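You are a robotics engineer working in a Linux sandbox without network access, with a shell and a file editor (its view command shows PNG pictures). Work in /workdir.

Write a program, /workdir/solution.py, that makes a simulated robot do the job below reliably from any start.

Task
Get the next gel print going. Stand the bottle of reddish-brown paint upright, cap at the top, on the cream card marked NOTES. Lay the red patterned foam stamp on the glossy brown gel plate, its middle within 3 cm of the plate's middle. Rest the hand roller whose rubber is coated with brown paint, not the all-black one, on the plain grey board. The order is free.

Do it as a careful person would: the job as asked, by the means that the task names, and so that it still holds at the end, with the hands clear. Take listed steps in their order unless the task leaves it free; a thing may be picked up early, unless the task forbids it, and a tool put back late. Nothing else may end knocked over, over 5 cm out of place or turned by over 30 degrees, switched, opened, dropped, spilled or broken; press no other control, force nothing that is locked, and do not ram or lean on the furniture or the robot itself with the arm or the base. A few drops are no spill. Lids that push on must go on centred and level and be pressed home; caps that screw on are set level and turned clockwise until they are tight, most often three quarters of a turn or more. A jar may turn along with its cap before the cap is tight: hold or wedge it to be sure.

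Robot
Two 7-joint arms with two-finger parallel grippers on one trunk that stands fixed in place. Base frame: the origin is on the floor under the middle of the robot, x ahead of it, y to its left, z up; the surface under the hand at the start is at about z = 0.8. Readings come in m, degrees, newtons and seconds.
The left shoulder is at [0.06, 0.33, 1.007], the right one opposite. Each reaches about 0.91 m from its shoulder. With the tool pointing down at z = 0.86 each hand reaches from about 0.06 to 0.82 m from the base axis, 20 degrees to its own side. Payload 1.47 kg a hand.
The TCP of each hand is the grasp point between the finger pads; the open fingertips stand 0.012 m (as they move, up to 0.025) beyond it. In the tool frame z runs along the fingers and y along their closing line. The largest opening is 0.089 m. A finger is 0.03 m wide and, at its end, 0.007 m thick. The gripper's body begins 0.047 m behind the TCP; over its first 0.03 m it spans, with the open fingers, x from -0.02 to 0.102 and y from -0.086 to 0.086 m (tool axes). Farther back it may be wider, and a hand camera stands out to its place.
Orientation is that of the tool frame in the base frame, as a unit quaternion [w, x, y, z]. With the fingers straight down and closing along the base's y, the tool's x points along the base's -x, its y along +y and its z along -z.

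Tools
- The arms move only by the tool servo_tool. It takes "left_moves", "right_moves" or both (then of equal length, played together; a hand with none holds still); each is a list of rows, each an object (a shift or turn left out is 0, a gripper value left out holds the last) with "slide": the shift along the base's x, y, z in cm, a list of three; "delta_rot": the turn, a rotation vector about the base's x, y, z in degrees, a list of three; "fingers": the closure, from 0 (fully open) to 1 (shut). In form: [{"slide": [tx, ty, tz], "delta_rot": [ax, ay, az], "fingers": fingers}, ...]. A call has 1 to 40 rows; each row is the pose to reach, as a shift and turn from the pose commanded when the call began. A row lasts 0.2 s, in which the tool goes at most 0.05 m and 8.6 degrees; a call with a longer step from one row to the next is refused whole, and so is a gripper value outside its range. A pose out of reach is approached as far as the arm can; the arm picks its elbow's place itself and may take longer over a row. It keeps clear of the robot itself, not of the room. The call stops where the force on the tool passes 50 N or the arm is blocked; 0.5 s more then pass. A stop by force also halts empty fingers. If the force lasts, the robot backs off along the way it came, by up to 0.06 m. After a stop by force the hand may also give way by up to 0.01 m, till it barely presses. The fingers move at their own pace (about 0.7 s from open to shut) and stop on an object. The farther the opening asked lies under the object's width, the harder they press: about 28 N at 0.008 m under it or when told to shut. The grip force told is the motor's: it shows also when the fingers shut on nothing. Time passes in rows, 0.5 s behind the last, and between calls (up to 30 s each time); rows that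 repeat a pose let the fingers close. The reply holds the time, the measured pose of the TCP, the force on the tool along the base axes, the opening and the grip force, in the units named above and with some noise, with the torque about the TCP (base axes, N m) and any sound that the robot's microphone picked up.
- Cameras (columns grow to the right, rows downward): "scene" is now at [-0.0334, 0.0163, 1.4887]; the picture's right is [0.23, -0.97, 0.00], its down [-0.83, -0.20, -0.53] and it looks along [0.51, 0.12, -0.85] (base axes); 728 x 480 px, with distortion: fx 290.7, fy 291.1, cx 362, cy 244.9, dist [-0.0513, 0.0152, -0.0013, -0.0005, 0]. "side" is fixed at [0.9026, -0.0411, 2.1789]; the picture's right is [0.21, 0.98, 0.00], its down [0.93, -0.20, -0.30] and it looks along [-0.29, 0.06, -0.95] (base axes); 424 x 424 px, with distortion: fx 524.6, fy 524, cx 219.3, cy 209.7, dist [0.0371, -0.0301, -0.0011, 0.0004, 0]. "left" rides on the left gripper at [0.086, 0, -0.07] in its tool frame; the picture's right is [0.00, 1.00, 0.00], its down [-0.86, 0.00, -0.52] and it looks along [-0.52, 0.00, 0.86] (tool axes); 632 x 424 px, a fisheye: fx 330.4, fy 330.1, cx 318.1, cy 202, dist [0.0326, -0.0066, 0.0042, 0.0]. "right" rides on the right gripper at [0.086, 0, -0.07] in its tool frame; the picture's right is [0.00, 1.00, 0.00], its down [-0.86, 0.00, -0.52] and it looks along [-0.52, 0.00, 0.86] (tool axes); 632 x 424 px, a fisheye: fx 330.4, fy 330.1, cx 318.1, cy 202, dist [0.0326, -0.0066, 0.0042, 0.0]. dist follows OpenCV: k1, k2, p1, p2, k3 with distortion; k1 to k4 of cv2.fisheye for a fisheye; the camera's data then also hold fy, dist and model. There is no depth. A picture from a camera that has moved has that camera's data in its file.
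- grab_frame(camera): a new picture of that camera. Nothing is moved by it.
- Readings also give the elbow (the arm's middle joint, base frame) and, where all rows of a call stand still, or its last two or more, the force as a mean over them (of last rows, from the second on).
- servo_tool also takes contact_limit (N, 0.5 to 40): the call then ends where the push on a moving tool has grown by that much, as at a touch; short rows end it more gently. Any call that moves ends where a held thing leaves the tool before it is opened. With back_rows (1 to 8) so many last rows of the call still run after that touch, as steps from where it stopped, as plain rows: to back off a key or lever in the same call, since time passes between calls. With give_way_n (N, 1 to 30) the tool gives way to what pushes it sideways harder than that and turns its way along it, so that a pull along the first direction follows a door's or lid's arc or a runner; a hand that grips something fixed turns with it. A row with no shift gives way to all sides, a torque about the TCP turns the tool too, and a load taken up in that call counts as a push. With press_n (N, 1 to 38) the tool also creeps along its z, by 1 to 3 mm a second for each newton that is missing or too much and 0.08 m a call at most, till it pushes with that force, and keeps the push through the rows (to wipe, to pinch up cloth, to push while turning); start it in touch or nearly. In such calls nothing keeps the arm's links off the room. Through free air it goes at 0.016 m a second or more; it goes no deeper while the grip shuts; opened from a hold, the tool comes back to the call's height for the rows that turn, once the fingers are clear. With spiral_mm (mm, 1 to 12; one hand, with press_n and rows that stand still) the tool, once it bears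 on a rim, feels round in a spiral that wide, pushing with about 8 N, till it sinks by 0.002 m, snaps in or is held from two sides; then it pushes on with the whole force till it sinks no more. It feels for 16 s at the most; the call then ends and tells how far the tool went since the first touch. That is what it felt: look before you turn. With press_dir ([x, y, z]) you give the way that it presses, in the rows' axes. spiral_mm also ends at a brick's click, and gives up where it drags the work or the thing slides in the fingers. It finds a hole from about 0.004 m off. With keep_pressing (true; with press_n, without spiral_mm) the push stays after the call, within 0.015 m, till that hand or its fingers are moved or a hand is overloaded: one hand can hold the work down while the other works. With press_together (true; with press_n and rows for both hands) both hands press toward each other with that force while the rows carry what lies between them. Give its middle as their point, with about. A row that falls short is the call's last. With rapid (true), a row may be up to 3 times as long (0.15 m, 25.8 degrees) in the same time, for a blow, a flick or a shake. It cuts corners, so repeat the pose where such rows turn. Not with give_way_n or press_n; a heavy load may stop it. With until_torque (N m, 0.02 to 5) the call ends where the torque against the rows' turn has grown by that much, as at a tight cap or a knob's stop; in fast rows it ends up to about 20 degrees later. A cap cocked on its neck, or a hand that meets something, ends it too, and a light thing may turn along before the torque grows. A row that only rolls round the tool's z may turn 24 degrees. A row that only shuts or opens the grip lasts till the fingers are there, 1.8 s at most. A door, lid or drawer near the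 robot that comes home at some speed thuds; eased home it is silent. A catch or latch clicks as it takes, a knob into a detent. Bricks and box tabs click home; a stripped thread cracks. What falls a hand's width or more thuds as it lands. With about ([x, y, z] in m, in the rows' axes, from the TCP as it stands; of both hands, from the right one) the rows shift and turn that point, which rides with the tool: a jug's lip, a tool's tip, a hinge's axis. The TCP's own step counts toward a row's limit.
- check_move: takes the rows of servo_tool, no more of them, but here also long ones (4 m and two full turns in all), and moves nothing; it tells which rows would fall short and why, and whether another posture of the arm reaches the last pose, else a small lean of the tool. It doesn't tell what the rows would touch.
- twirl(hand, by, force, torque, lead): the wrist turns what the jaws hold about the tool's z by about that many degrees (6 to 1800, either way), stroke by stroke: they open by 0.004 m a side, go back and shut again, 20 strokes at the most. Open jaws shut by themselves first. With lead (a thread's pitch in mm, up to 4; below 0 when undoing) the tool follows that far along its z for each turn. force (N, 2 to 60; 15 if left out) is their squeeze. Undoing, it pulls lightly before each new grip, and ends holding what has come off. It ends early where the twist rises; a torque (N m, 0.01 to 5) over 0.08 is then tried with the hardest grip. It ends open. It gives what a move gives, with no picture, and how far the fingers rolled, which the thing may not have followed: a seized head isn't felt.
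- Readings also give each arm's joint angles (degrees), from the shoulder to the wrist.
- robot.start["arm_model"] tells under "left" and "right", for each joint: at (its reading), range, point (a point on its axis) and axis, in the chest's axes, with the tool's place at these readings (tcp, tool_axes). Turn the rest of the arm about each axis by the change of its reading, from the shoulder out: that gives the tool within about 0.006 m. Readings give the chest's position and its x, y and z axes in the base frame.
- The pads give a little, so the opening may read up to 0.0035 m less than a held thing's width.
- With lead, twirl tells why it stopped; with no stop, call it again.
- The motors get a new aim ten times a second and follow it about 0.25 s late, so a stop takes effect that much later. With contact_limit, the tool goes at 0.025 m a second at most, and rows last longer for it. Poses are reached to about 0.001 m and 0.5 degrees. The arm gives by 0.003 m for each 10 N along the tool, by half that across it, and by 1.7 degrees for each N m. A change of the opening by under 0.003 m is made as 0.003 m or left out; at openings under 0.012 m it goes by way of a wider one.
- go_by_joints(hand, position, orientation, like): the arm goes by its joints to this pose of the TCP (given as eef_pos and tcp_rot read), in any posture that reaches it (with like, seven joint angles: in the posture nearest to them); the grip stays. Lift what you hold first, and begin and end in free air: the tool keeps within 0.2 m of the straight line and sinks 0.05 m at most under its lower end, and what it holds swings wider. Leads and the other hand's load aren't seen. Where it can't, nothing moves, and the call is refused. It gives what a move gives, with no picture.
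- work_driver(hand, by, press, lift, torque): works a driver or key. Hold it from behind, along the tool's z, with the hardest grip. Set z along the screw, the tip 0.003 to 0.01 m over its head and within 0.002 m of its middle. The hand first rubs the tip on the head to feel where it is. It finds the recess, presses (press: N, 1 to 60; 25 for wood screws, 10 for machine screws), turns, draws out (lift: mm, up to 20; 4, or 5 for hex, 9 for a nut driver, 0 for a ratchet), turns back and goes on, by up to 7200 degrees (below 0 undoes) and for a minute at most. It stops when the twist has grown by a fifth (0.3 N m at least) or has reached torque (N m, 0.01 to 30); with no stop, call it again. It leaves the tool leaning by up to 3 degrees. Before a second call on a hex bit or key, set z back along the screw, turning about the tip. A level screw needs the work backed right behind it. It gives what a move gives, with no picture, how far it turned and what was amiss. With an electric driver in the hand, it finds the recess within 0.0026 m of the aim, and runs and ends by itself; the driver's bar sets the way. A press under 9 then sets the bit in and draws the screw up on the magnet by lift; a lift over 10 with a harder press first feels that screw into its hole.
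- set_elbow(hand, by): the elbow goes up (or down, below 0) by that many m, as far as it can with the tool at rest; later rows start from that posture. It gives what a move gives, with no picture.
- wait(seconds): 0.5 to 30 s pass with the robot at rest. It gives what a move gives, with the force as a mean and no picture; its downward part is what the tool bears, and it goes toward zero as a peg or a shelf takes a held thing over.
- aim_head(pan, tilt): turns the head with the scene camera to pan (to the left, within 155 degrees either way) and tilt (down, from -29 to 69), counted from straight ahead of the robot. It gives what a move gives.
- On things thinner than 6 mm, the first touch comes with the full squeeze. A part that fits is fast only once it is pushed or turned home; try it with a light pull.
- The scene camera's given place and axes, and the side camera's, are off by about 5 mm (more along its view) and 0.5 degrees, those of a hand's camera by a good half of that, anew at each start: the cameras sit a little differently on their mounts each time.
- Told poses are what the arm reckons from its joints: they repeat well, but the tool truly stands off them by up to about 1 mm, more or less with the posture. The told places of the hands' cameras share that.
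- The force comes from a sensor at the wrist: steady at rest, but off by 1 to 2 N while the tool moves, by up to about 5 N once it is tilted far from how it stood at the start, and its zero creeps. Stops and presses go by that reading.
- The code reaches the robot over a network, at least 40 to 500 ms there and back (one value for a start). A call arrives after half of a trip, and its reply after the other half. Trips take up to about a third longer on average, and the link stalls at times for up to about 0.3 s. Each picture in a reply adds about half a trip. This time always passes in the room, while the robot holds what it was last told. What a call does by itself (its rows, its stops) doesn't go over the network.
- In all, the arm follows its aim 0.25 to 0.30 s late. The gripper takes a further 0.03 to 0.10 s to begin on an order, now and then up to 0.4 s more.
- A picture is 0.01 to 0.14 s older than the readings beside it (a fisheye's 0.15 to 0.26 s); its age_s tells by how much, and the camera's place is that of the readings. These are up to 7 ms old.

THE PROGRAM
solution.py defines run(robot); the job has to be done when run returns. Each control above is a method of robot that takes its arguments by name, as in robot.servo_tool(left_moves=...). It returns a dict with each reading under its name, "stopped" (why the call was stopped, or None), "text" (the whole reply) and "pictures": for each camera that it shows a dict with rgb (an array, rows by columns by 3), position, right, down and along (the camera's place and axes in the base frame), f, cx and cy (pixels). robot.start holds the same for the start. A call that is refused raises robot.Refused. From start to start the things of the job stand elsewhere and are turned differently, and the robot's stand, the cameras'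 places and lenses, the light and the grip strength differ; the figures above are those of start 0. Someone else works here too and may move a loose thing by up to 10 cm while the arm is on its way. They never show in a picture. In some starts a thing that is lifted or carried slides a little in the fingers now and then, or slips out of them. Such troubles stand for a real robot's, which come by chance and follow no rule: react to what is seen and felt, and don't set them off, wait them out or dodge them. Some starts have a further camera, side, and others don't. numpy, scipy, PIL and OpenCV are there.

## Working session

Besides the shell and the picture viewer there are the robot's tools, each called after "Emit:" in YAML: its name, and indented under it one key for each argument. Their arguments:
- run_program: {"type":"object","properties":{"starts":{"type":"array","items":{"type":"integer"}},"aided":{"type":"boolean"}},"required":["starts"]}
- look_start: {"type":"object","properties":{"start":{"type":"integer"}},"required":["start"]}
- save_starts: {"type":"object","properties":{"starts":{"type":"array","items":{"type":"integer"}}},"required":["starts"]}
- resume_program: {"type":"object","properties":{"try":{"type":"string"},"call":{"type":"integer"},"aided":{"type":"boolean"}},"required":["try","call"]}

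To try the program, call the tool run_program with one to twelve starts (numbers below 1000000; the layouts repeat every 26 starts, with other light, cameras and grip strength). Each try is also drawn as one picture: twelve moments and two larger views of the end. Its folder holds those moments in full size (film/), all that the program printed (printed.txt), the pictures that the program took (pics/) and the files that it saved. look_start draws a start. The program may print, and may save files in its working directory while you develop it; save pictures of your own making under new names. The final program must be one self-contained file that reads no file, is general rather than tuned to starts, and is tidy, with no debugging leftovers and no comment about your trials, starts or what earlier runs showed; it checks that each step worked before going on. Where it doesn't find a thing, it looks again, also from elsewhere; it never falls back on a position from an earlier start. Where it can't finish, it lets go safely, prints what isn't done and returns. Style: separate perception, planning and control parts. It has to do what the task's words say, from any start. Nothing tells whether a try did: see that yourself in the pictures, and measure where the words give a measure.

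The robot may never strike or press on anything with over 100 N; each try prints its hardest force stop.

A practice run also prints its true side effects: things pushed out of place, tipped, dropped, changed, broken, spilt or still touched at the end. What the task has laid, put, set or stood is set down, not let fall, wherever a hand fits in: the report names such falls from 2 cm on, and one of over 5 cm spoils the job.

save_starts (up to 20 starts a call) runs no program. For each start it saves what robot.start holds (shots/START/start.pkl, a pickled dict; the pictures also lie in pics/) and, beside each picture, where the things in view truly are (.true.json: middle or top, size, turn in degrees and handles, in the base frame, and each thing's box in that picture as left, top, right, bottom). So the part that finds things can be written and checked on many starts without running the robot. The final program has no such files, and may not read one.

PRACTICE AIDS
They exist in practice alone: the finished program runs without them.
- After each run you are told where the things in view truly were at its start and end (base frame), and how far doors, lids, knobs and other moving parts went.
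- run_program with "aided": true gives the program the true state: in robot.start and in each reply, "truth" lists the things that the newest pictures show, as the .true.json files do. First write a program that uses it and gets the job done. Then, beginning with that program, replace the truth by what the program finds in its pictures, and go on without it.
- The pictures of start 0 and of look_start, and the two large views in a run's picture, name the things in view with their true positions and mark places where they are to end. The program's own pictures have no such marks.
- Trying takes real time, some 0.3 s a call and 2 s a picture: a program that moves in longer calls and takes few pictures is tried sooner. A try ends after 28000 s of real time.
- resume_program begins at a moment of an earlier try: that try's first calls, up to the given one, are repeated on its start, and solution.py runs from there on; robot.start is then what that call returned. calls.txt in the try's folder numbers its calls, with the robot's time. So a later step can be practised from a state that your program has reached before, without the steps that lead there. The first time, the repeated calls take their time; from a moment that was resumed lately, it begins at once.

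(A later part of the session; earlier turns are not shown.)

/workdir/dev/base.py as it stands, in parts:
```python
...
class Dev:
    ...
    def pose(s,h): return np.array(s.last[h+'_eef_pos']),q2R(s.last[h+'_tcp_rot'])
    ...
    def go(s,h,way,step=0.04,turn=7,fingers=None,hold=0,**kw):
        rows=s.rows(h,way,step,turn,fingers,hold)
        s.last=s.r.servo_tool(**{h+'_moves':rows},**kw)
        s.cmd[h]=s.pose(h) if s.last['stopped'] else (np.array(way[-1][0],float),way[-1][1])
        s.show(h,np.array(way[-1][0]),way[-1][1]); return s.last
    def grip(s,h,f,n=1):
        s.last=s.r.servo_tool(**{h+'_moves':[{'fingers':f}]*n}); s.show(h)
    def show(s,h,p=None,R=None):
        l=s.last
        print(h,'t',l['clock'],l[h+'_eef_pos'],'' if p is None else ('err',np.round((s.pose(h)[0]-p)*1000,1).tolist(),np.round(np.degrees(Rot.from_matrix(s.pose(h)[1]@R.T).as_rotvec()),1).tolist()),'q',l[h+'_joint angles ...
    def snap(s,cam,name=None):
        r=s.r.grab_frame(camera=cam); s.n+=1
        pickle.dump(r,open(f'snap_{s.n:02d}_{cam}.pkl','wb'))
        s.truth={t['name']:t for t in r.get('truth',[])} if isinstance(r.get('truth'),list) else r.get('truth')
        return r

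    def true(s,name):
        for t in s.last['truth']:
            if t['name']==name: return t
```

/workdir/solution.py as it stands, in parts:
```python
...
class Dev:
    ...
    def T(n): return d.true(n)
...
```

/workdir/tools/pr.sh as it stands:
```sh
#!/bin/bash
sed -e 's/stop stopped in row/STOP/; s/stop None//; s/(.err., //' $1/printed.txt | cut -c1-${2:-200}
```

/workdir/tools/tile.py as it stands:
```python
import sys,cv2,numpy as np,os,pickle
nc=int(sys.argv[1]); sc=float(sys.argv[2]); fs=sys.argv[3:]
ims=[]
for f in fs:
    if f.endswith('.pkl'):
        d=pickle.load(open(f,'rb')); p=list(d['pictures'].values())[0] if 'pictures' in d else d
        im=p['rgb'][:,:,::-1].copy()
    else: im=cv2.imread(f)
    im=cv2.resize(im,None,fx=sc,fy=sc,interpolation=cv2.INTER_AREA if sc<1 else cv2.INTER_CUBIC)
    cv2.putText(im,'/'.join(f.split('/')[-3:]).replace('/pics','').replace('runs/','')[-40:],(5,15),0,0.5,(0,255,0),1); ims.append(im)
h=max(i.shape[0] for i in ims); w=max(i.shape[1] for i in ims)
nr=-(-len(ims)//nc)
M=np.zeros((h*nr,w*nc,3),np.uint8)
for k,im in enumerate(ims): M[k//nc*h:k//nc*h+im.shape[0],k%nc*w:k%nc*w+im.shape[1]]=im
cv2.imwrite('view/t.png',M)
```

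```bash
cd /workdir; tools/pr.sh runs/006_start2 165 | head -40
```

```text
left t 3.2 [0.2198, 0.6202, 1.0804] [-0.2, 0.2, 0.4], [-0.2, -0.1, 0.0]) q [2.3, -44.3, -41.9, 123.2, -27.5, 92.5, -141.7] F [0.5, 0.2, -0.3] T [-0.03, 0.06, 0.0] w 
right t 6.8 [0.2194, -0.6205, 1.0801] [-0.6, -0.5, 0.1], [0.2, 0.1, -0.2]) q [29.9, -66.0, -46.6, 120.2, -44.6, 109.9, -121.7] F [0.1, 0.1, -0.2] T [-0.02, 0.04, -0.
[]
left t 11.7 [0.4332, 0.3575, 0.944] [0.2, -0.5, -0.0], [0.3, 0.4, 0.3]) q [6.6, -16.9, -10.1, 137.9, -3.7, 59.1, -56.8] F [-0.4, -0.3, 0.0] T [0.05, -0.06, 0.0] w 0.
left t 13.1 [0.4329, 0.3576, 0.9441] [-0.1, -0.4, 0.1], [0.1, 0.2, 0.2]) q [6.6, -17.1, -10.1, 138.0, -3.7, 59.0, -57.0] F [-0.4, -0.4, 0.1] T [0.06, -0.06, 0.0] w 0
left t 14.4 [0.4327, 0.3585, 0.829] [-0.3, 0.5, -0.0], [0.3, 0.2, 0.2]) q [6.9, -4.3, -11.3, 147.2, -1.7, 37.3, -58.9] F [0.2, -0.4, 0.5] T [0.05, 0.01, -0.01] w 0.0
left t 15.8 [0.4325, 0.3585, 0.8289] [-0.5, 0.5, -0.1], [0.1, 0.2, 0.2]) q [6.9, -4.4, -11.3, 147.3, -1.7, 37.1, -58.8] F [0.4, -0.4, 0.2] T [0.06, 0.05, -0.01] w 0.
left t 18.4 [0.433, 0.3576, 0.8146] [0.0, -0.4, 0.1], [0.1, 0.2, 0.2]) q [7.0, -2.0, -11.2, 147.8, -1.0, 34.3, -59.2] F [0.0, 0.2, 0.3] T [-0.03, 0.0, 0.0] w 0.0888 
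left t 20.2 [0.4332, 0.3577, 0.8187]  q [7.0, -2.7, -11.2, 147.7, -1.2, 35.1, -59.0] F [0.2, 0.0, 0.0] T [0.0, 0.03, -0.01] w 0.0753 4.2 
left t 22.3 [0.4327, 0.3578, 0.8534] [-0.3, -0.2, -0.1], [0.1, -0.2, 0.2]) q [6.7, -8.1, -10.9, 146.3, -2.5, 41.5, -58.1] F [0.4, 0.0, -0.4] T [0.01, 0.06, 0.0] w 0.
   REL lift damask foam st [ 0. -0. 49.] -146.0 0 [0.433, 0.358, 0.804]
left t 25.7 [0.5302, 0.1, 0.8536] [0.2, 0.0, 0.1], [0.3, -0.2, 0.2]) q [22.5, 17.9, 3.9, 113.8, -2.0, 48.4, -28.2] F [0.4, 0.3, -0.2] T [-0.05, 0.04, 0.0] w 0.0745 0
   REL carried damask foam st [-268.  -64.   51.] -146.0 0 [0.433, 0.358, 0.804]
left t 28.8 [0.5298, 0.1001, 0.8264] [-0.2, 0.1, 7.9], [0.1, -0.2, 0.2]) q [22.4, 20.5, 4.0, 115.0, -2.2, 44.5, -28.2] F [0.1, 1.0, 2.0] T [-0.1, 0.09, 0.0] w 0.0748
left t 29.8 [0.5297, 0.1001, 0.8263]  q [22.4, 20.5, 4.0, 115.0, -2.2, 44.5, -28.1] F [0.3, 0.3, 0.4] T [-0.04, 0.03, 0.0] w 0.0888 0.1 
left t 31.6 [0.5297, 0.1001, 1.0535] [-0.3, 0.1, 0.0], [-0.3, 0.0, -0.3]) q [21.1, 8.6, 5.4, 92.3, -0.5, 79.1, -29.8] F [0.3, -0.3, 0.3] T [0.04, 0.04, -0.01] w 0.08
left t 36.0 [0.2199, 0.6199, 1.0799] [-0.1, -0.1, -0.1], [-0.1, 0.2, -0.3]) q [8.4, -47.9, -44.1, 122.7, -31.2, 95.3, -137.9] F [0.5, -0.1, 0.1] T [0.01, 0.05, -0.01
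right t 39.8 [0.394, -0.15, 0.9682] [0.1, 0.4, 0.2], [-0.1, 0.4, -0.2]) q [68.4, -21.3, -36.3, 133.7, -13.5, 64.8, -97.9] F [0.3, -0.5, 0.4] T [0.05, 0.04, -0.01] w 
right t 41.2 [0.3935, -0.1502, 0.9677] [-0.4, 0.2, -0.3], [0.2, 0.4, -0.2]) q [68.3, -21.5, -36.3, 133.9, -13.6, 64.6, -97.9] F [0.1, -0.1, 0.1] T [0.01, 0.0, 0.0] w
right t 42.6 [0.3933, -0.1506, 0.8678] [-0.6, -0.2, -0.2], [-0.2, 0.2, -0.3]) q [68.8, -11.1, -40.3, 143.8, -10.2, 45.5, -101.6] F [0.0, -0.3, 0.0] T [0.03, 0.0, 0.0
right t 45.6 [0.3938, -0.1502, 0.8279] [-0.1, 0.2, -0.1], [-0.1, 0.0, -0.3]) q [69.6, -4.2, -41.6, 146.3, -4.7, 37.1, -105.9] F [0.2, 0.1, 0.4] T [-0.01, 0.03, -0.01
right t 46.8 [0.3939, -0.1502, 0.828]  q [69.6, -4.2, -41.6, 146.3, -4.7, 37.1, -105.9] F [0.3, -0.1, 0.3] T [0.02, 0.04, 0.0] w 0.0179 27.6 
right t 48.6 [0.3937, -0.1502, 0.8986] [-0.2, 0.2, 0.6], [0.0, 0.1, -0.3]) q [69.5, -15.7, -40.2, 141.4, -12.8, 51.6, -99.3] F [0.2, -0.2, -1.5] T [0.04, 0.07, 0.0] 
   REL lift sienna brayer [ 8.  0. 15.] -132.0 2 [0.388, -0.145, 0.884]
right t 53.8 [0.4556, -0.3462, 0.8977] [-0.4, -0.2, -0.3], [0.1, -0.1, -0.2]) q [35.7, -11.1, -37.3, 138.6, -8.5, 50.5, 8.6] F [0.1, -0.2, -1.4] T [0.02, -0.02, -0.0
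   REL carried sienna brayer [ 7. -1. 16.] 86.0 8 [0.463, -0.346, 0.882]
right t 55.2 [0.4556, -0.3459, 0.8437] [-0.4, 0.1, 0.7], [0.1, -0.0, -0.2]) q [36.2, -3.1, -38.7, 142.3, -2.9, 40.3, 4.1] F [0.3, 0.4, -0.4] T [-0.01, 0.09, -0.03] w
right t 57.1 [0.4563, -0.3461, 0.83] [0.3, -0.1, 12.0], [0.2, -0.1, -0.2]) q [36.1, -0.8, -38.6, 142.9, -0.5, 37.5, 2.2] F [0.4, -0.3, 0.5] T [0.01, -0.02, -0.02] w 
right t 58.4 [0.4562, -0.3461, 0.83]  q [36.2, -0.8, -38.6, 142.9, -0.5, 37.5, 2.2] F [0.2, 0.1, 0.0] T [-0.01, 0.04, 0.0] w 0.0529 0.0 
right t 60.2 [0.4552, -0.3454, 0.9983] [-0.8, 0.6, 0.3], [0.1, -0.1, -0.1]) q [33.1, -18.3, -31.7, 127.5, -10.1, 68.4, 10.6] F [0.5, 0.3, 0.1] T [-0.04, 0.07, 0.0] w
right t 64.5 [0.2194, -0.6196, 1.08] [-0.6, 0.4, 0.0], [0.2, -0.1, -0.2]) q [34.2, -70.3, -45.7, 119.7, -47.2, 113.7, -118.3] F [0.2, -0.1, 0.1] T [0.02, 0.02, 0.01]
left t 69.7 [0.6765, 0.0983, 1.0664] [0.1, 0.5, 0.4], [0.4, -0.1, -0.1]) q [36.4, 33.1, -25.0, 60.3, 12.1, 79.2, -175.2] F [0.4, 0.0, 0.5] T [-0.01, 0.07, 0.01] w 0.
left t 72.8 [0.5068, -0.1097, 1.0296] [0.6, 0.3, -0.4], [0.5, 0.2, -0.5]) q [56.8, 35.0, -20.8, 59.8, 11.5, 87.5, -141.4] F [0.4, -0.1, 0.2] T [0.01, 0.06, 0.0] w 0.
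left t 75.2 [0.5346, -0.1103, 0.95] [-0.6, -0.3, -0.8], [0.5, 0.1, -0.0]) q [75.1, 26.1, -31.9, 97.6, -11.0, 41.5, -124.8] F [0.6, 0.2, 0.4] T [-0.03, 0.11, 0.0] w 0
left t 76.1 [0.5347, -0.1102, 0.95] [-0.5, -0.2, -0.8], [0.4, 0.1, 0.1]) q [75.1, 26.1, -31.9, 97.6, -11.0, 41.5, -124.8] F [0.6, 0.2, 0.5] T [-0.02, 0.12, 0.0] w 0.
left t 78.1 [0.5586, -0.1105, 0.8768] [-0.0, -0.5, 0.1], [0.4, 0.1, 0.1]) q [69.9, 34.6, -28.6, 97.4, -9.2, 33.0, -124.8] F [0.1, 0.3, 0.4] T [-0.04, 0.04, -0.01] w 
left t 81.0 [0.5817, -0.1108, 0.8327] [-0.4, -0.8, 0.2], [0.4, 0.1, 0.1]) q [66.5, 41.7, -27.3, 93.8, -6.2, 29.1, -126.7] F [0.3, 0.0, 0.1] T [0.0, 0.04, 0.03] w 0.0
left t 82.2 [0.5817, -0.1107, 0.8329]  q [66.5, 41.7, -27.3, 93.8, -6.2, 29.1, -126.7] F [-0.5, -0.1, 0.2] T [0.03, -0.1, 0.04] w 0.0577 28.0 
   REL grip burnt sienna p [-17.  -0.  13.] -90.0 90 [0.603, -0.111, 0.829]
left t 83.8 [0.5813, -0.1104, 0.9221] [-0.8, -0.4, -0.4], [0.6, 0.3, 0.1]) q [66.2, 33.6, -26.9, 90.3, -8.4, 39.9, -128.7] F [0.2, 0.7, -3.3] T [-0.07, 0.08, -0.03] 
```

View /workdir/runs/006_start2/film.png

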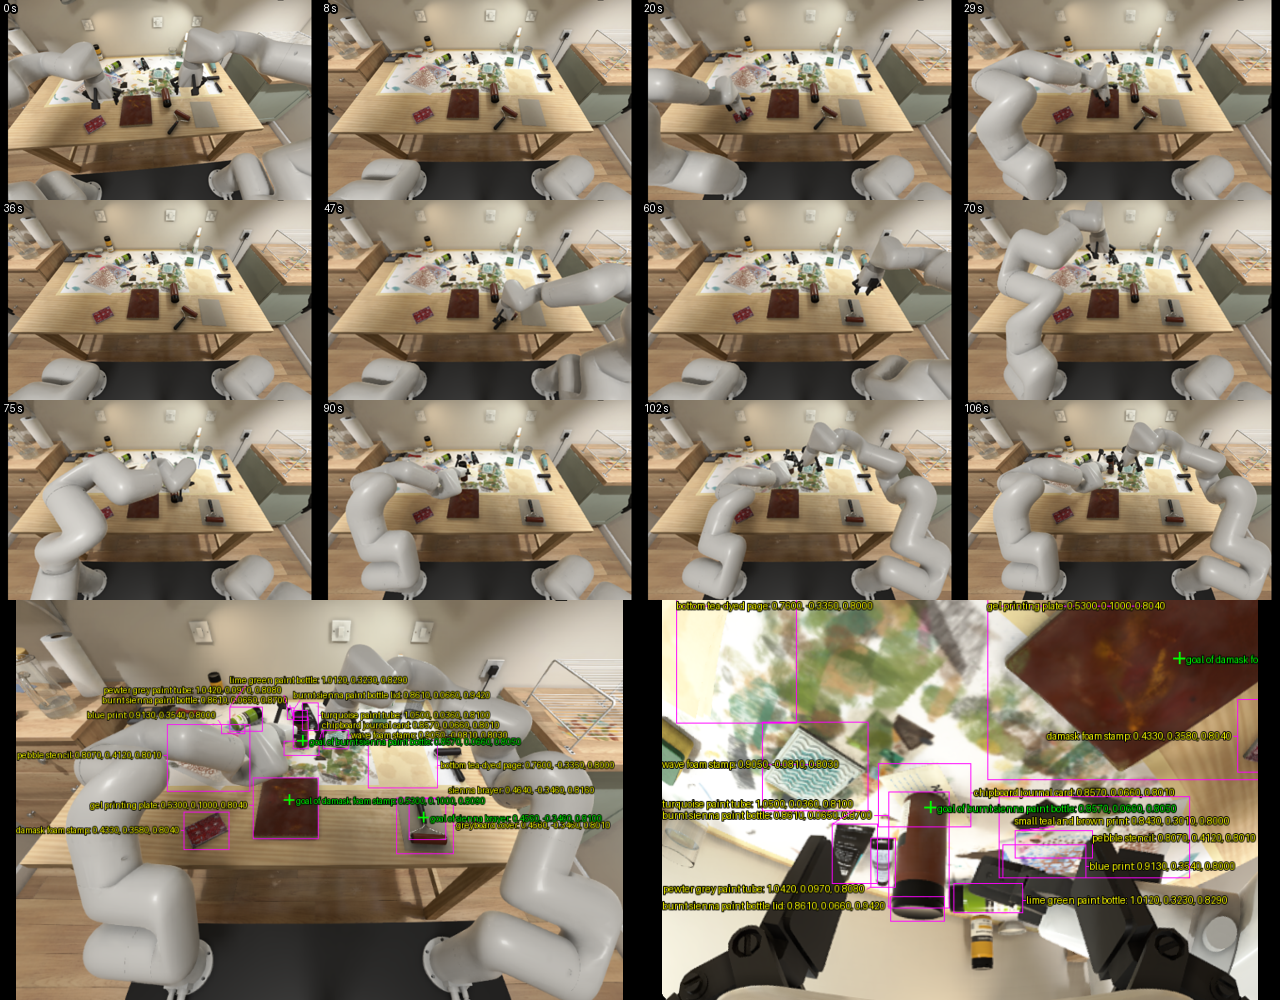

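```bash
cd /workdir; tools/pr.sh runs/006_start2 250 | sed -n 8,11p; head -18 runs/006_start2/calls.txt | tr '\n' ';'; ls runs/006_start2/*.pkl | xargs -n1 basename | tr '\n' ' '; python3 tools/tile.py 3 0.7 runs/006_start2/snap_{06,07,12,13,14,16}_*.pkl
```

```text
left t 18.4 [0.433, 0.3576, 0.8146] [0.0, -0.4, 0.1], [0.1, 0.2, 0.2]) q [7.0, -2.0, -11.2, 147.8, -1.0, 34.3, -59.2] F [0.0, 0.2, 0.3] T [-0.03, 0.0, 0.0] w 0.0888 0.0 
left t 20.2 [0.4332, 0.3577, 0.8187]  q [7.0, -2.7, -11.2, 147.7, -1.2, 35.1, -59.0] F [0.2, 0.0, 0.0] T [0.0, 0.03, -0.01] w 0.0753 4.2 
left t 22.3 [0.4327, 0.3578, 0.8534] [-0.3, -0.2, -0.1], [0.1, -0.2, 0.2]) q [6.7, -8.1, -10.9, 146.3, -2.5, 41.5, -58.1] F [0.4, 0.0, -0.4] T [0.01, 0.06, 0.0] w 0.0745 0.1 STOP 3 (left hand): the held thing left the tool; the commanded pose is now 
   REL lift damask foam st [ 0. -0. 49.] -146.0 0 [0.433, 0.358, 0.804]
1 3.2 s servo_tool;2 6.8 s servo_tool;3 8.1 s aim_head;4 8.2 s grab_frame;5 8.3 s grab_frame;6 8.5 s grab_frame;7 8.7 s grab_frame;8 11.7 s servo_tool;9 11.9 s grab_frame;10 13.1 s servo_tool;11 14.4 s servo_tool;12 14.5 s grab_frame;13 15.8 s servo_tool;14 18.4 s servo_tool;15 20.2 s servo_tool;16 22.3 s servo_tool;17 22.4 s grab_frame;18 22.6 s grab_frame;snap_01_scene.pkl snap_02_left.pkl snap_03_right.pkl snap_04_scene.pkl snap_05_left.pkl snap_06_left.pkl snap_07_left.pkl snap_08_scene.pkl snap_09_left.pkl snap_10_left.pkl snap_11_scene.pkl snap_12_right.pkl snap_13_right.pkl snap_14_right.pkl snap_15_right.pkl snap_16_scene.pkl snap_17_right.pkl snap_18_right.pkl snap_19_scene.pkl snap_20_left.pkl snap_21_scene.pkl snap_22_left.pkl snap_23_left.pkl snap_24_left.pkl snap_25_left.pkl snap_26_left.pkl snap_27_left.pkl snap_28_left.pkl snap_29_right.pkl snap_30_scene.pkl snap_31_left.pkl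 snap_32_right.pkl snap_33_left.pkl snap_34_right.pkl snap_35_scene.pkl 
```

View /workdir/view/t.png

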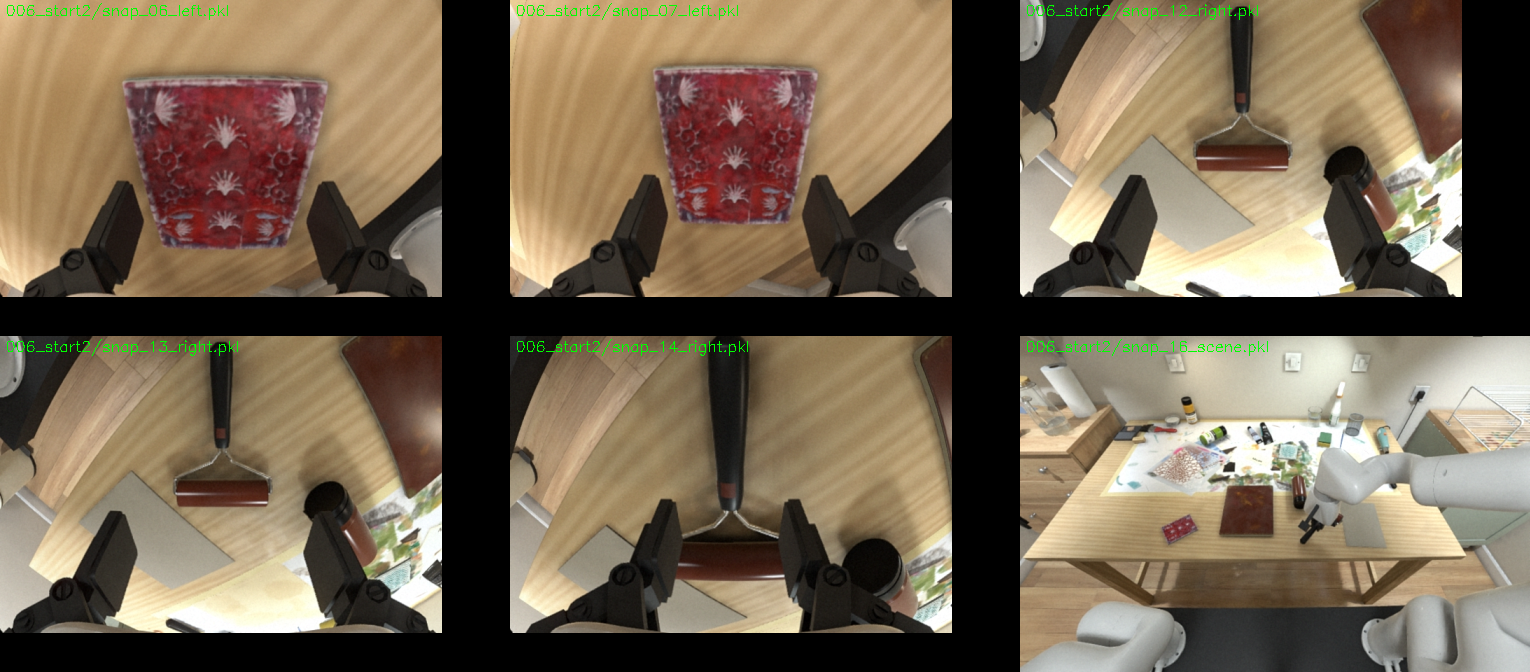

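```bash
cd /workdir; cat > dev/e5.py <<'E'
def tipz(w): return 0.012+math.sqrt(0.055**2-(0.0355-(0.0889-w)/2)**2)-0.042
def run(robot):
    d=Dev(robot); h='left'
    for f in (0.3,0.16,0.16,0.1,0.22):
        p,R=d.cmd[h]; dz=tipz(0.0889*(1-f))-0.012
        print('---',f,dz)
        d.last=robot.servo_tool(left_moves=[{'slide':[0,0,dz*100*k/4],'fingers':f*k/4} for k in (1,2,3,4,4,4)]); d.show(h)
        p2=p+[0,0,dz]; d.cmd[h]=(p2,R)
        d.go(h,[(p2+[0,0,0.035],R)],step=0.02); print(d.true('damask foam stamp'))
        if not d.last['stopped']:
            d.go(h,[(p2+[0,-0.1,0.035],R),(p2+[0,0,0.035],R)],step=0.03); print(d.true('damask foam stamp'))
        if d.last['stopped']:
            d.grip(h,0); d.go(h,[(p,R)],step=0.003,contact_limit=3)
            if d.last['stopped']: return
        else:
            d.go(h,[(p2,R)],step=0.01)
            d.last=robot.servo_tool(left_moves=[{'slide':[0,0,-dz*100*k/4],'fingers':f*(1-k/4)} for k in (1,2,3,4,4,4)]); d.cmd[h]=(p,R)
E
cat dev/base.py dev/e5.py > solution.py
```

```text
(no output)
```

Emit:
resume_program:
  try: "006_start2"
  call: 14
  aided: true

```text
start 2: the program ran to its end; ended at 36 s after 10 calls; force stops 0; side effects: damask stamp is still touched; damask foam stamp was let fall 3 cm into its place; picture: runs/007_start2/film.png
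truly, at the start (base frame, m): burnt sienna paint bottle middle [0.602, -0.11, 0.829], turned -90.0 degrees; chipboard journal card middle [0.857, 0.066, 0.801], turned 58.0 degrees; damask foam stamp middle [0.433, 0.358, 0.804], turned -146.0 degrees; gel plate face top [0.53, 0.1, 0.809], turned -90.0 degrees; sienna brayer middle [0.388, -0.145, 0.813], turned -132.0 degrees; greyboard cover middle [0.456, -0.346, 0.801], turned -94.0 degrees; sienna brayer roller middle [0.447, -0.198, 0.816], turned to -2.5 degrees (shut 0.0, open 360.0); burnt sienna paint bottle lid middle [0.53, -0.11, 0.829], turned to 0.0 degrees (shut 0.0, open 150.0); gel printing plate middle [0.53, 0.1, 0.804], turned -90.0 degrees; bottom tea-dyed page middle [0.76, -0.335, 0.8], its own corners [[0.617, -0.232, 0.8], [0.624, -0.448, 0.801], [0.903, -0.438, 0.8], [0.896, -0.222, 0.8]], 100% lying open
truly, at the end (base frame, m): burnt sienna paint bottle middle [0.602, -0.11, 0.829], turned -90.0 degrees; chipboard journal card middle [0.857, 0.066, 0.801], turned 58.0 degrees; damask foam stamp middle [0.433, 0.358, 0.804], turned -146.0 degrees; gel plate face top [0.53, 0.1, 0.809], turned -90.0 degrees; sienna brayer middle [0.388, -0.145, 0.813], turned -132.0 degrees; greyboard cover middle [0.456, -0.346, 0.801], turned -94.0 degrees; gel printing plate middle [0.53, 0.1, 0.804], turned -90.0 degrees; pebble stencil middle [0.807, 0.412, 0.801], its own corners [[0.747, 0.619, 0.8], [0.601, 0.352, 0.802], [0.868, 0.205, 0.803], [1.014, 0.473, 0.8]], 100% lying open; small teal and brown print middle [0.843, 0.301, 0.8], its own corners [[0.76, 0.332, 0.8], [0.834, 0.213, 0.8], [0.926, 0.27, 0.801], [0.852, 0.389, 0.8]], 100% lying open
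truly, parts that move: sienna brayer roller turns from 0 (shut) to 360 (open) degrees: -2.5 at the start, -2.5 to -2.5 on the way, -2.5 at the end; burnt sienna paint bottle lid turns from 0 (shut) to 150 (open) degrees: 0 at the start, 0 to 0 on the way, 0 at the end
.3 0.00833599879807691
left t 20.2 [0.4328, 0.3575, 0.823]  q [6.9, -3.4, -11.2, 147.5, -1.4, 36.0, -58.9] F [0.5, 0.2, -0.2] T [-0.03, 0.07, -0.01] w 0.0652 10.2 stop None
left t 21.7 [0.4319, 0.3575, 0.8579] ('err', [-1.2, -0.1, 0.1], [0.1, -0.1, -0.0]) q [6.7, -8.7, -10.9, 145.9, -2.7, 42.7, -58.0] F [0.3, 0.0, -0.4] T [0.02, 0.05, 0.0] w 0.0655 9.6 stop None
{'name': 'damask foam stamp', 'centre': [0.432, 0.358, 0.84], 'size': [0.088, 0.117, 0.008], 'yaw': -146.0, 'tilt': 0, 'foot_top_z': [0.836, 0.844]}
left t 23.9 [0.4325, 0.358, 0.8577] ('err', [-0.6, 0.4, -0.1], [-0.2, -0.1, -0.3]) q [6.4, -8.6, -10.8, 145.9, -2.3, 42.6, -58.6] F [0.0, -0.2, 0.0] T [0.04, 0.0, 0.0] w 0.0652 10.5 stop None
{'name': 'damask foam stamp', 'centre': [0.432, 0.358, 0.839], 'size': [0.088, 0.117, 0.008], 'yaw': -146.0, 'tilt': 0, 'foot_top_z': [0.835, 0.844]}
left t 25.4 [0.433, 0.3582, 0.823] ('err', [-0.1, 0.6, 0.2], [-0.1, -0.2, -0.3]) q [6.6, -3.4, -11.0, 147.6, -1.1, 35.8, -59.5] F [0.2, 0.1, 0.1] T [-0.02, 0.04, 0.0] w 0.0652 11.3 stop None
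--- 0.16 0.0051075520060212855
left t 29.5 [0.4329, 0.358, 0.8205]  q [6.6, -3.1, -11.0, 147.8, -1.0, 35.2, -59.6] F [0.2, 0.0, 0.8] T [0.0, 0.03, 0.0] w 0.0736 16.6 stop None
left t 30.5 [0.4322, 0.358, 0.8545] ('err', [-0.9, 0.4, -0.1], [-0.2, -0.3, -0.3]) q [6.3, -8.3, -10.7, 146.3, -2.3, 41.7, -58.5] F [0.2, 0.0, -1.0] T [0.0, 0.04, 0.0] w 0.0703 13.8 stop None
{'name': 'damask foam stamp', 'centre': [0.432, 0.358, 0.836], 'size': [0.088, 0.117, 0.008], 'yaw': -146.0, 'tilt': 0, 'foot_top_z': [0.832, 0.841]}
left t 31.2 [0.4325, 0.3327, 0.8548] ('err', [-0.6, -24.9, 0.2], [0.0, -0.4, -0.2]) q [8.0, -8.4, -8.4, 146.4, -2.0, 41.8, -54.8] F [0.3, 0.6, 0.0] T [-0.08, 0.04, 0.01] w 0.0753 0.1 stop stopped in row 2 (left hand): the held thing left the tool; the commanded pose is now the measured one
{'name': 'damask foam stamp', 'centre': [0.434, 0.358, 0.804], 'size': [0.088, 0.117, 0.008], 'yaw': -146.0, 'tilt': 0, 'foot_top_z': [0.8, 0.808]}
left t 32.2 [0.4324, 0.3323, 0.8549]  q [8.0, -8.5, -8.4, 146.4, -1.9, 41.8, -54.9] F [0.4, 0.1, 0.1] T [-0.01, 0.06, 0.0] w 0.0888 0.0 stop None
left t 36.1 [0.4337, 0.3545, 0.8204] ('err', [0.6, -3.1, 5.9], [-0.1, 0.1, -0.2]) q [6.6, -2.8, -10.4, 147.5, -1.0, 35.5, -58.9] F [-0.1, 0.4, 0.5] T [0.03, -0.05, 0.02] w 0.0888 0.2 stop stopped in row 16 (left hand): the force on the tool changed by as much as was asked; the commanded pose now lies on the row's line, as far along as the tool got
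```

```bash
cd /workdir; tools/pr.sh runs/007_start2 300 | sed -e 's/ q \[[^]]*\]//' | cut -c1-170
```

```text
--- 0.3 0.00833599879807691
left t 20.2 [0.4328, 0.3575, 0.823]  F [0.5, 0.2, -0.2] T [-0.03, 0.07, -0.01] w 0.0652 10.2 
left t 21.7 [0.4319, 0.3575, 0.8579] [-1.2, -0.1, 0.1], [0.1, -0.1, -0.0]) F [0.3, 0.0, -0.4] T [0.02, 0.05, 0.0] w 0.0655 9.6 
{'name': 'damask foam stamp', 'centre': [0.432, 0.358, 0.84], 'size': [0.088, 0.117, 0.008], 'yaw': -146.0, 'tilt': 0, 'foot_top_z': [0.836, 0.844]}
left t 23.9 [0.4325, 0.358, 0.8577] [-0.6, 0.4, -0.1], [-0.2, -0.1, -0.3]) F [0.0, -0.2, 0.0] T [0.04, 0.0, 0.0] w 0.0652 10.5 
{'name': 'damask foam stamp', 'centre': [0.432, 0.358, 0.839], 'size': [0.088, 0.117, 0.008], 'yaw': -146.0, 'tilt': 0, 'foot_top_z': [0.835, 0.844]}
left t 25.4 [0.433, 0.3582, 0.823] [-0.1, 0.6, 0.2], [-0.1, -0.2, -0.3]) F [0.2, 0.1, 0.1] T [-0.02, 0.04, 0.0] w 0.0652 11.3 
--- 0.16 0.0051075520060212855
left t 29.5 [0.4329, 0.358, 0.8205]  F [0.2, 0.0, 0.8] T [0.0, 0.03, 0.0] w 0.0736 16.6 
left t 30.5 [0.4322, 0.358, 0.8545] [-0.9, 0.4, -0.1], [-0.2, -0.3, -0.3]) F [0.2, 0.0, -1.0] T [0.0, 0.04, 0.0] w 0.0703 13.8 
{'name': 'damask foam stamp', 'centre': [0.432, 0.358, 0.836], 'size': [0.088, 0.117, 0.008], 'yaw': -146.0, 'tilt': 0, 'foot_top_z': [0.832, 0.841]}
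left t 31.2 [0.4325, 0.3327, 0.8548] [-0.6, -24.9, 0.2], [0.0, -0.4, -0.2]) F [0.3, 0.6, 0.0] T [-0.08, 0.04, 0.01] w 0.0753 0.1 STOP 2 (left hand): the held thing left t
{'name': 'damask foam stamp', 'centre': [0.434, 0.358, 0.804], 'size': [0.088, 0.117, 0.008], 'yaw': -146.0, 'tilt': 0, 'foot_top_z': [0.8, 0.808]}
left t 32.2 [0.4324, 0.3323, 0.8549]  F [0.4, 0.1, 0.1] T [-0.01, 0.06, 0.0] w 0.0888 0.0 
left t 36.1 [0.4337, 0.3545, 0.8204] [0.6, -3.1, 5.9], [-0.1, 0.1, -0.2]) F [-0.1, 0.4, 0.5] T [0.03, -0.05, 0.02] w 0.0888 0.2 STOP 16 (left hand): the force on the tool
```

```bash
cd /workdir; cat > dev/e5.py <<'E'
def tipz(w): return 0.012+math.sqrt(0.055**2-(0.0355-(0.0889-w)/2)**2)-0.042
def run(robot):
    d=Dev(robot); h='left'
    def tr():
        t=d.true('damask foam stamp'); p,R=d.pose(h); print('      rel',np.round(R.T@(np.array(t['centre'])-p)*1000),t['tilt'],t['foot_top_z'])
    p,R=d.cmd[h]; p=p.copy(); p[2]=0.8146
    d.go(h,[(p,R)])
    for f in (0.16,0.16,0.3,0.3,0.45,1.0):
        p,R=d.cmd[h]; dz=tipz(0.0889*(1-min(f,0.4)))-0.012
        print('---',f,dz)
        d.last=robot.servo_tool(left_moves=[{'slide':[0,0,dz*100*k/4],'fingers':f*k/4} for k in (1,2,3,4,4,4)]); d.show(h); tr()
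        p2=p+[0,0,dz]; d.cmd[h]=(p2,R)
        d.go(h,[(p2+[0,0,0.035],R)],step=0.02); tr()
        d.snap(h)
        if not d.last['stopped']:
            d.go(h,[(p2+[0,-0.15,0.035],R),(p2+[0,0,0.035],R)],step=0.03,hold=10); tr()
        if d.last['stopped']:
            return
        else:
            d.go(h,[(p2,R)],step=0.01)
            d.last=robot.servo_tool(left_moves=[{'slide':[0,0,-dz*100*k/4],'fingers':f*(1-k/4)} for k in (1,2,3,4,4,4)]); d.cmd[h]=(p,R)
            robot.wait(seconds=3)
E
cat dev/base.py dev/e5.py > solution.py
```

```text
(no output)
```

Emit:
resume_program:
  try: "003_start0"
  call: 10
  aided: true

```text
start 0: the program ran to its end; ended at 104 s after 43 calls; force stops 0; side effects: none; picture: runs/008_start0/film.png
truly, at the start (base frame, m): burnt sienna paint bottle middle [0.552, -0.06, 0.829], turned -90.0 degrees; chipboard journal card middle [0.776, 0.104, 0.801], turned 148.0 degrees; damask foam stamp middle [0.431, 0.454, 0.804], turned 95.0 degrees; gel plate face top [0.48, 0.15, 0.809], turned -90.0 degrees; sienna brayer middle [0.32, -0.05, 0.813], turned -90.0 degrees; greyboard cover middle [0.411, -0.247, 0.801], turned 13.0 degrees; burnt sienna paint bottle lid middle [0.48, -0.06, 0.829], turned to 0.0 degrees (shut 0.0, open 150.0); sienna brayer roller middle [0.4, -0.05, 0.816], turned to -2.6 degrees (shut 0.0, open 360.0); gel printing plate middle [0.48, 0.15, 0.804], turned -90.0 degrees; bottom tea-dyed page middle [0.71, -0.285, 0.8], its own corners [[0.567, -0.182, 0.8], [0.574, -0.398, 0.801], [0.853, -0.388, 0.8], [0.846, -0.172, 0.8]], 100% lying open; middle tea-dyed page middle [0.713, -0.289, 0.801], its own corners [[0.574, -0.18, 0.8], [0.573, -0.396, 0.801],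 [0.851, -0.398, 0.8], [0.853, -0.182, 0.801]], 100% lying open; top tea-dyed page middle [0.716, -0.293, 0.801], its own corners [[0.582, -0.178, 0.801], [0.571, -0.394, 0.801], [0.85, -0.408, 0.801], [0.861, -0.193, 0.801]], 100% lying open; spare black brayer middle [0.668, -0.49, 0.813], turned -87.0 degrees
truly, at the end (base frame, m): burnt sienna paint bottle middle [0.552, -0.06, 0.829], turned -90.0 degrees; chipboard journal card middle [0.776, 0.104, 0.801], turned 148.0 degrees; damask foam stamp middle [0.431, 0.455, 0.804], turned 95.0 degrees; gel plate face top [0.48, 0.15, 0.809], turned -90.0 degrees; sienna brayer middle [0.32, -0.05, 0.813], turned -90.0 degrees; greyboard cover middle [0.411, -0.247, 0.801], turned 13.0 degrees; burnt sienna paint bottle lid middle [0.48, -0.06, 0.829], turned to 0.0 degrees (shut 0.0, open 150.0); sienna brayer roller middle [0.4, -0.05, 0.816], turned to -2.6 degrees (shut 0.0, open 360.0); gel printing plate middle [0.48, 0.15, 0.804], turned -90.0 degrees; pebble stencil middle [0.758, 0.462, 0.801], its own corners [[0.697, 0.669, 0.8], [0.551, 0.402, 0.802], [0.818, 0.255, 0.803], [0.964, 0.523, 0.8]], 100% lying open; bottom tea-dyed page middle [0.71, -0.285, 0.8], its own corners [[0.567, -0.182, 0.8], [0.574, -0.398, 0.801], [0.853, -0.388, 0.8], [0.846, -0.172, 0.8]], 100% lying open; middle tea-dyed page middle [0.713, -0.289, 0.801], its own corners [[0.574, -0.18, 0.8], [0.573, -0.396, 0.801], [0.851, -0.398, 0.8], [0.853, -0.182, 0.801]], 100% lying open; small teal and brown print middle [0.793, 0.351, 0.8], its own corners [[0.71, 0.382, 0.8], [0.784, 0.263, 0.8], [0.876, 0.32, 0.801], [0.802, 0.439, 0.8]], 100% lying open; top tea-dyed page middle [0.716, -0.293, 0.801], its own corners [[0.582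, -0.178, 0.801], [0.571, -0.394, 0.801], [0.85, -0.408, 0.801], [0.861, -0.193, 0.801]], 100% lying open; blue print middle [0.863, 0.404, 0.8], its own corners [[0.736, 0.387, 0.8], [0.827, 0.281, 0.801], [0.991, 0.421, 0.8], [0.9, 0.528, 0.8]], 100% lying open; spare black brayer middle [0.668, -0.49, 0.813], turned -87.0 degrees
truly, parts that move: burnt sienna paint bottle lid turns from 0 (shut) to 150 (open) degrees: 0 at the start, 0 to 0 on the way, 0 at the end; sienna brayer roller turns from 0 (shut) to 360 (open) degrees: -2.6 at the start, -2.6 to -2.6 on the way, -2.6 at the end
p None
      rel [ 1. -0. 19.] 0 [0.8, 0.808]
left t 60.2 [0.4308, 0.4553, 0.8583] ('err', [-0.5, 0.4, 0.4], [0.3, 0.0, -0.2]) q [63.6, -31.4, -80.2, 140.0, -40.1, 53.2, -163.4] F [0.2, 0.0, -0.1] T [-0.01, 0.02, 0.0] w 0.0655 10.3 stop None
      rel [ 1. -0. 18.] 0 [0.836, 0.844]
left t 65.4 [0.4305, 0.4549, 0.8578] ('err', [-0.8, 0.0, -0.1], [0.3, 0.1, -0.2]) q [63.6, -31.5, -80.2, 140.1, -40.3, 53.3, -163.2] F [0.4, 0.1, -0.1] T [-0.01, 0.05, 0.01] w 0.0655 10.5 stop None
      rel [ 1.  0. 19.] 0 [0.835, 0.843]
left t 67.0 [0.4309, 0.4552, 0.8228] ('err', [-0.4, 0.3, -0.1], [0.3, 0.0, -0.2]) q [71.1, -29.6, -90.3, 141.6, -42.9, 46.9, -162.1] F [0.4, -0.1, -0.1] T [0.02, 0.06, 0.0] w 0.0655 10.2 stop None
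--- 0.45 0.010067279552517436
left t 74.7 [0.4309, 0.4549, 0.8248]  q [70.5, -29.7, -89.6, 141.6, -42.9, 47.1, -162.2] F [0.3, -0.2, -0.5] T [0.03, 0.05, 0.0] w 0.0583 22.2 stop None
      rel [ 1.  0. 20.] 0 [0.801, 0.809]
left t 75.9 [0.431, 0.4547, 0.8606] ('err', [-0.3, -0.2, 0.9], [0.3, 0.0, -0.3]) q [63.1, -31.7, -79.5, 140.0, -40.1, 53.5, -163.4] F [0.3, -0.1, 0.0] T [0.02, 0.04, 0.0] w 0.0576 24.4 stop None
      rel [ 1.  0. 20.] 0 [0.837, 0.845]
left t 81.0 [0.4306, 0.4552, 0.86] ('err', [-0.7, 0.3, 0.3], [0.3, 0.0, -0.3]) q [63.1, -31.5, -79.6, 140.1, -40.1, 53.4, -163.5] F [0.1, -0.3, -0.2] T [0.05, 0.01, 0.0] w 0.0576 24.1 stop None
      rel [ 1. -0. 20.] 0 [0.836, 0.845]
left t 82.5 [0.4311, 0.4545, 0.8245] ('err', [-0.2, -0.4, -0.2], [0.3, 0.0, -0.5]) q [70.5, -29.4, -89.6, 141.7, -42.6, 46.8, -162.4] F [0.0, -0.3, 0.2] T [0.04, 0.0, 0.0] w 0.0576 24.5 stop None
--- 1.0 0.010067279552517436
left t 90.3 [0.4308, 0.455, 0.8251]  q [70.3, -29.7, -89.5, 141.6, -42.5, 47.1, -162.5] F [-0.2, -0.2, 1.0] T [0.03, 0.05, -0.01] w 0.0598 24.8 stop None
      rel [ 1.  0. 21.] 0 [0.8, 0.808]
left t 91.5 [0.4308, 0.455, 0.8598] ('err', [-0.5, 0.1, 0.1], [0.2, 0.0, -0.5]) q [63.2, -31.6, -79.8, 140.0, -39.9, 53.5, -163.8] F [0.2, 0.0, -0.4] T [0.0, 0.04, 0.0] w 0.058 22.5 stop None
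      rel [ 1.  0. 22.] 0 [0.834, 0.842]
left t 96.7 [0.4311, 0.4548, 0.8598] ('err', [-0.2, -0.1, 0.1], [0.2, 0.0, -0.5]) q [63.0, -30.7, -79.6, 140.1, -39.1, 52.9, -164.3] F [0.1, -0.1, -0.2] T [0.01, 0.01, 0.0] w 0.058 23.0 stop None
      rel [ 0.  0. 22.] 0 [0.834, 0.842]
left t 98.4 [0.4311, 0.4551, 0.8255] ('err', [-0.2, 0.2, 0.8], [0.2, 0.0, -0.5]) q [70.2, -28.6, -89.5, 141.6, -41.3, 46.5, -163.4] F [-0.4, -0.5, 2.9] T [0.12, -0.13, 0.01] w 0.0583 22.6 stop None
```

```bash
cd /workdir; tools/pr.sh runs/008_start0 300 | sed -e 's/ q \[[^]]*\]//' | cut -c1-170 | sed -e 's/\] \[.*) F/] F/; s/T \[[^]]*\]//'
```

```text
left t 9.9 [0.431, 0.4553, 0.8148] F [0.3, 0.0, 0.2]  w 0.0889 0.1 
--- 0.16 0.0051075520060212855
left t 11.8 [0.4308, 0.4551, 0.8195]  F [0.0, -0.1, -0.1]  w 0.0752 3.8 
      rel [-0. -0. 16.] 0 [0.8, 0.808]
left t 13.1 [0.4309, 0.4549, 0.8547] F [0.0, -0.3, -0.3]  w 0.0752 4.3 
      rel [-0.  0. 16.] 0 [0.835, 0.843]
left t 18.3 [0.4307, 0.4548, 0.855] F [0.2, 0.0, -0.2]  w 0.0752 3.8 
      rel [ 1.  0. 15.] 0 [0.835, 0.844]
left t 19.9 [0.431, 0.4546, 0.8197] F [0.4, -0.1, -0.3]  w 0.0752 4.9 
--- 0.16 0.0051075520060212855
left t 27.6 [0.431, 0.4548, 0.8203]  F [0.3, -0.1, -0.2]  w 0.0749 3.5 
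      rel [ 0.  0. 16.] 0 [0.8, 0.808]
left t 28.8 [0.4307, 0.4546, 0.855] F [0.1, 0.0, -0.3]  w 0.0749 4.4 
      rel [ 1.  0. 16.] 0 [0.835, 0.843]
left t 34.0 [0.4306, 0.4555, 0.8547] F [0.2, -0.1, -0.3]  w 0.0749 4.1 
      rel [ 1.  1. 16.] 0 [0.835, 0.843]
left t 35.5 [0.4304, 0.4549, 0.8198] F [0.0, 0.5, 1.2]  w 0.0752 4.2 
--- 0.3 0.00833599879807691
left t 43.3 [0.4307, 0.455, 0.8232]  F [0.2, -0.1, -0.6]  w 0.0659 9.8 
      rel [ 1.  0. 18.] 0 [0.801, 0.809]
left t 44.5 [0.4303, 0.4549, 0.8583] F [0.2, 0.1, -0.2]  w 0.0659 10.6 
      rel [ 0.  0. 18.] 0 [0.836, 0.844]
left t 49.6 [0.4307, 0.4553, 0.8578] F [0.2, -0.2, -0.3]  w 0.0659 9.8 
      rel [ 1. -0. 18.] 0 [0.836, 0.844]
left t 51.2 [0.4307, 0.455, 0.8228] F [0.5, 0.1, -0.1]  w 0.0659 9.6 
--- 0.3 0.00833599879807691
left t 59.0 [0.4312, 0.4553, 0.8231]  F [0.4, -0.2, -0.2]  w 0.0655 10.7 
      rel [ 1. -0. 19.] 0 [0.8, 0.808]
left t 60.2 [0.4308, 0.4553, 0.8583] F [0.2, 0.0, -0.1]  w 0.0655 10.3 
      rel [ 1. -0. 18.] 0 [0.836, 0.844]
left t 65.4 [0.4305, 0.4549, 0.8578] F [0.4, 0.1, -0.1]  w 0.0655 10.5 
      rel [ 1.  0. 19.] 0 [0.835, 0.843]
left t 67.0 [0.4309, 0.4552, 0.8228] F [0.4, -0.1, -0.1]  w 0.0655 10.2 
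--- 0.45 0.010067279552517436
left t 74.7 [0.4309, 0.4549, 0.8248]  F [0.3, -0.2, -0.5]  w 0.0583 22.2 
      rel [ 1.  0. 20.] 0 [0.801, 0.809]
left t 75.9 [0.431, 0.4547, 0.8606] F [0.3, -0.1, 0.0]  w 0.0576 24.4 
      rel [ 1.  0. 20.] 0 [0.837, 0.845]
left t 81.0 [0.4306, 0.4552, 0.86] F [0.1, -0.3, -0.2]  w 0.0576 24.1 
      rel [ 1. -0. 20.] 0 [0.836, 0.845]
left t 82.5 [0.4311, 0.4545, 0.8245] F [0.0, -0.3, 0.2]  w 0.0576 24.5 
--- 1.0 0.010067279552517436
left t 90.3 [0.4308, 0.455, 0.8251]  F [-0.2, -0.2, 1.0]  w 0.0598 24.8 
      rel [ 1.  0. 21.] 0 [0.8, 0.808]
left t 91.5 [0.4308, 0.455, 0.8598] F [0.2, 0.0, -0.4]  w 0.058 22.5 
      rel [ 1.  0. 22.] 0 [0.834, 0.842]
left t 96.7 [0.4311, 0.4548, 0.8598] F [0.1, -0.1, -0.2]  w 0.058 23.0 
      rel [ 0.  0. 22.] 0 [0.834, 0.842]
left t 98.4 [0.4311, 0.4551, 0.8255] F [-0.4, -0.5, 2.9]  w 0.0583 22.6 
```

```bash
cd /workdir; python3 tools/tile.py 3 0.75 runs/006_start2/snap_{20,22,24,25,26,28,29,32,33}_*.pkl
```

```text
(no output)
```

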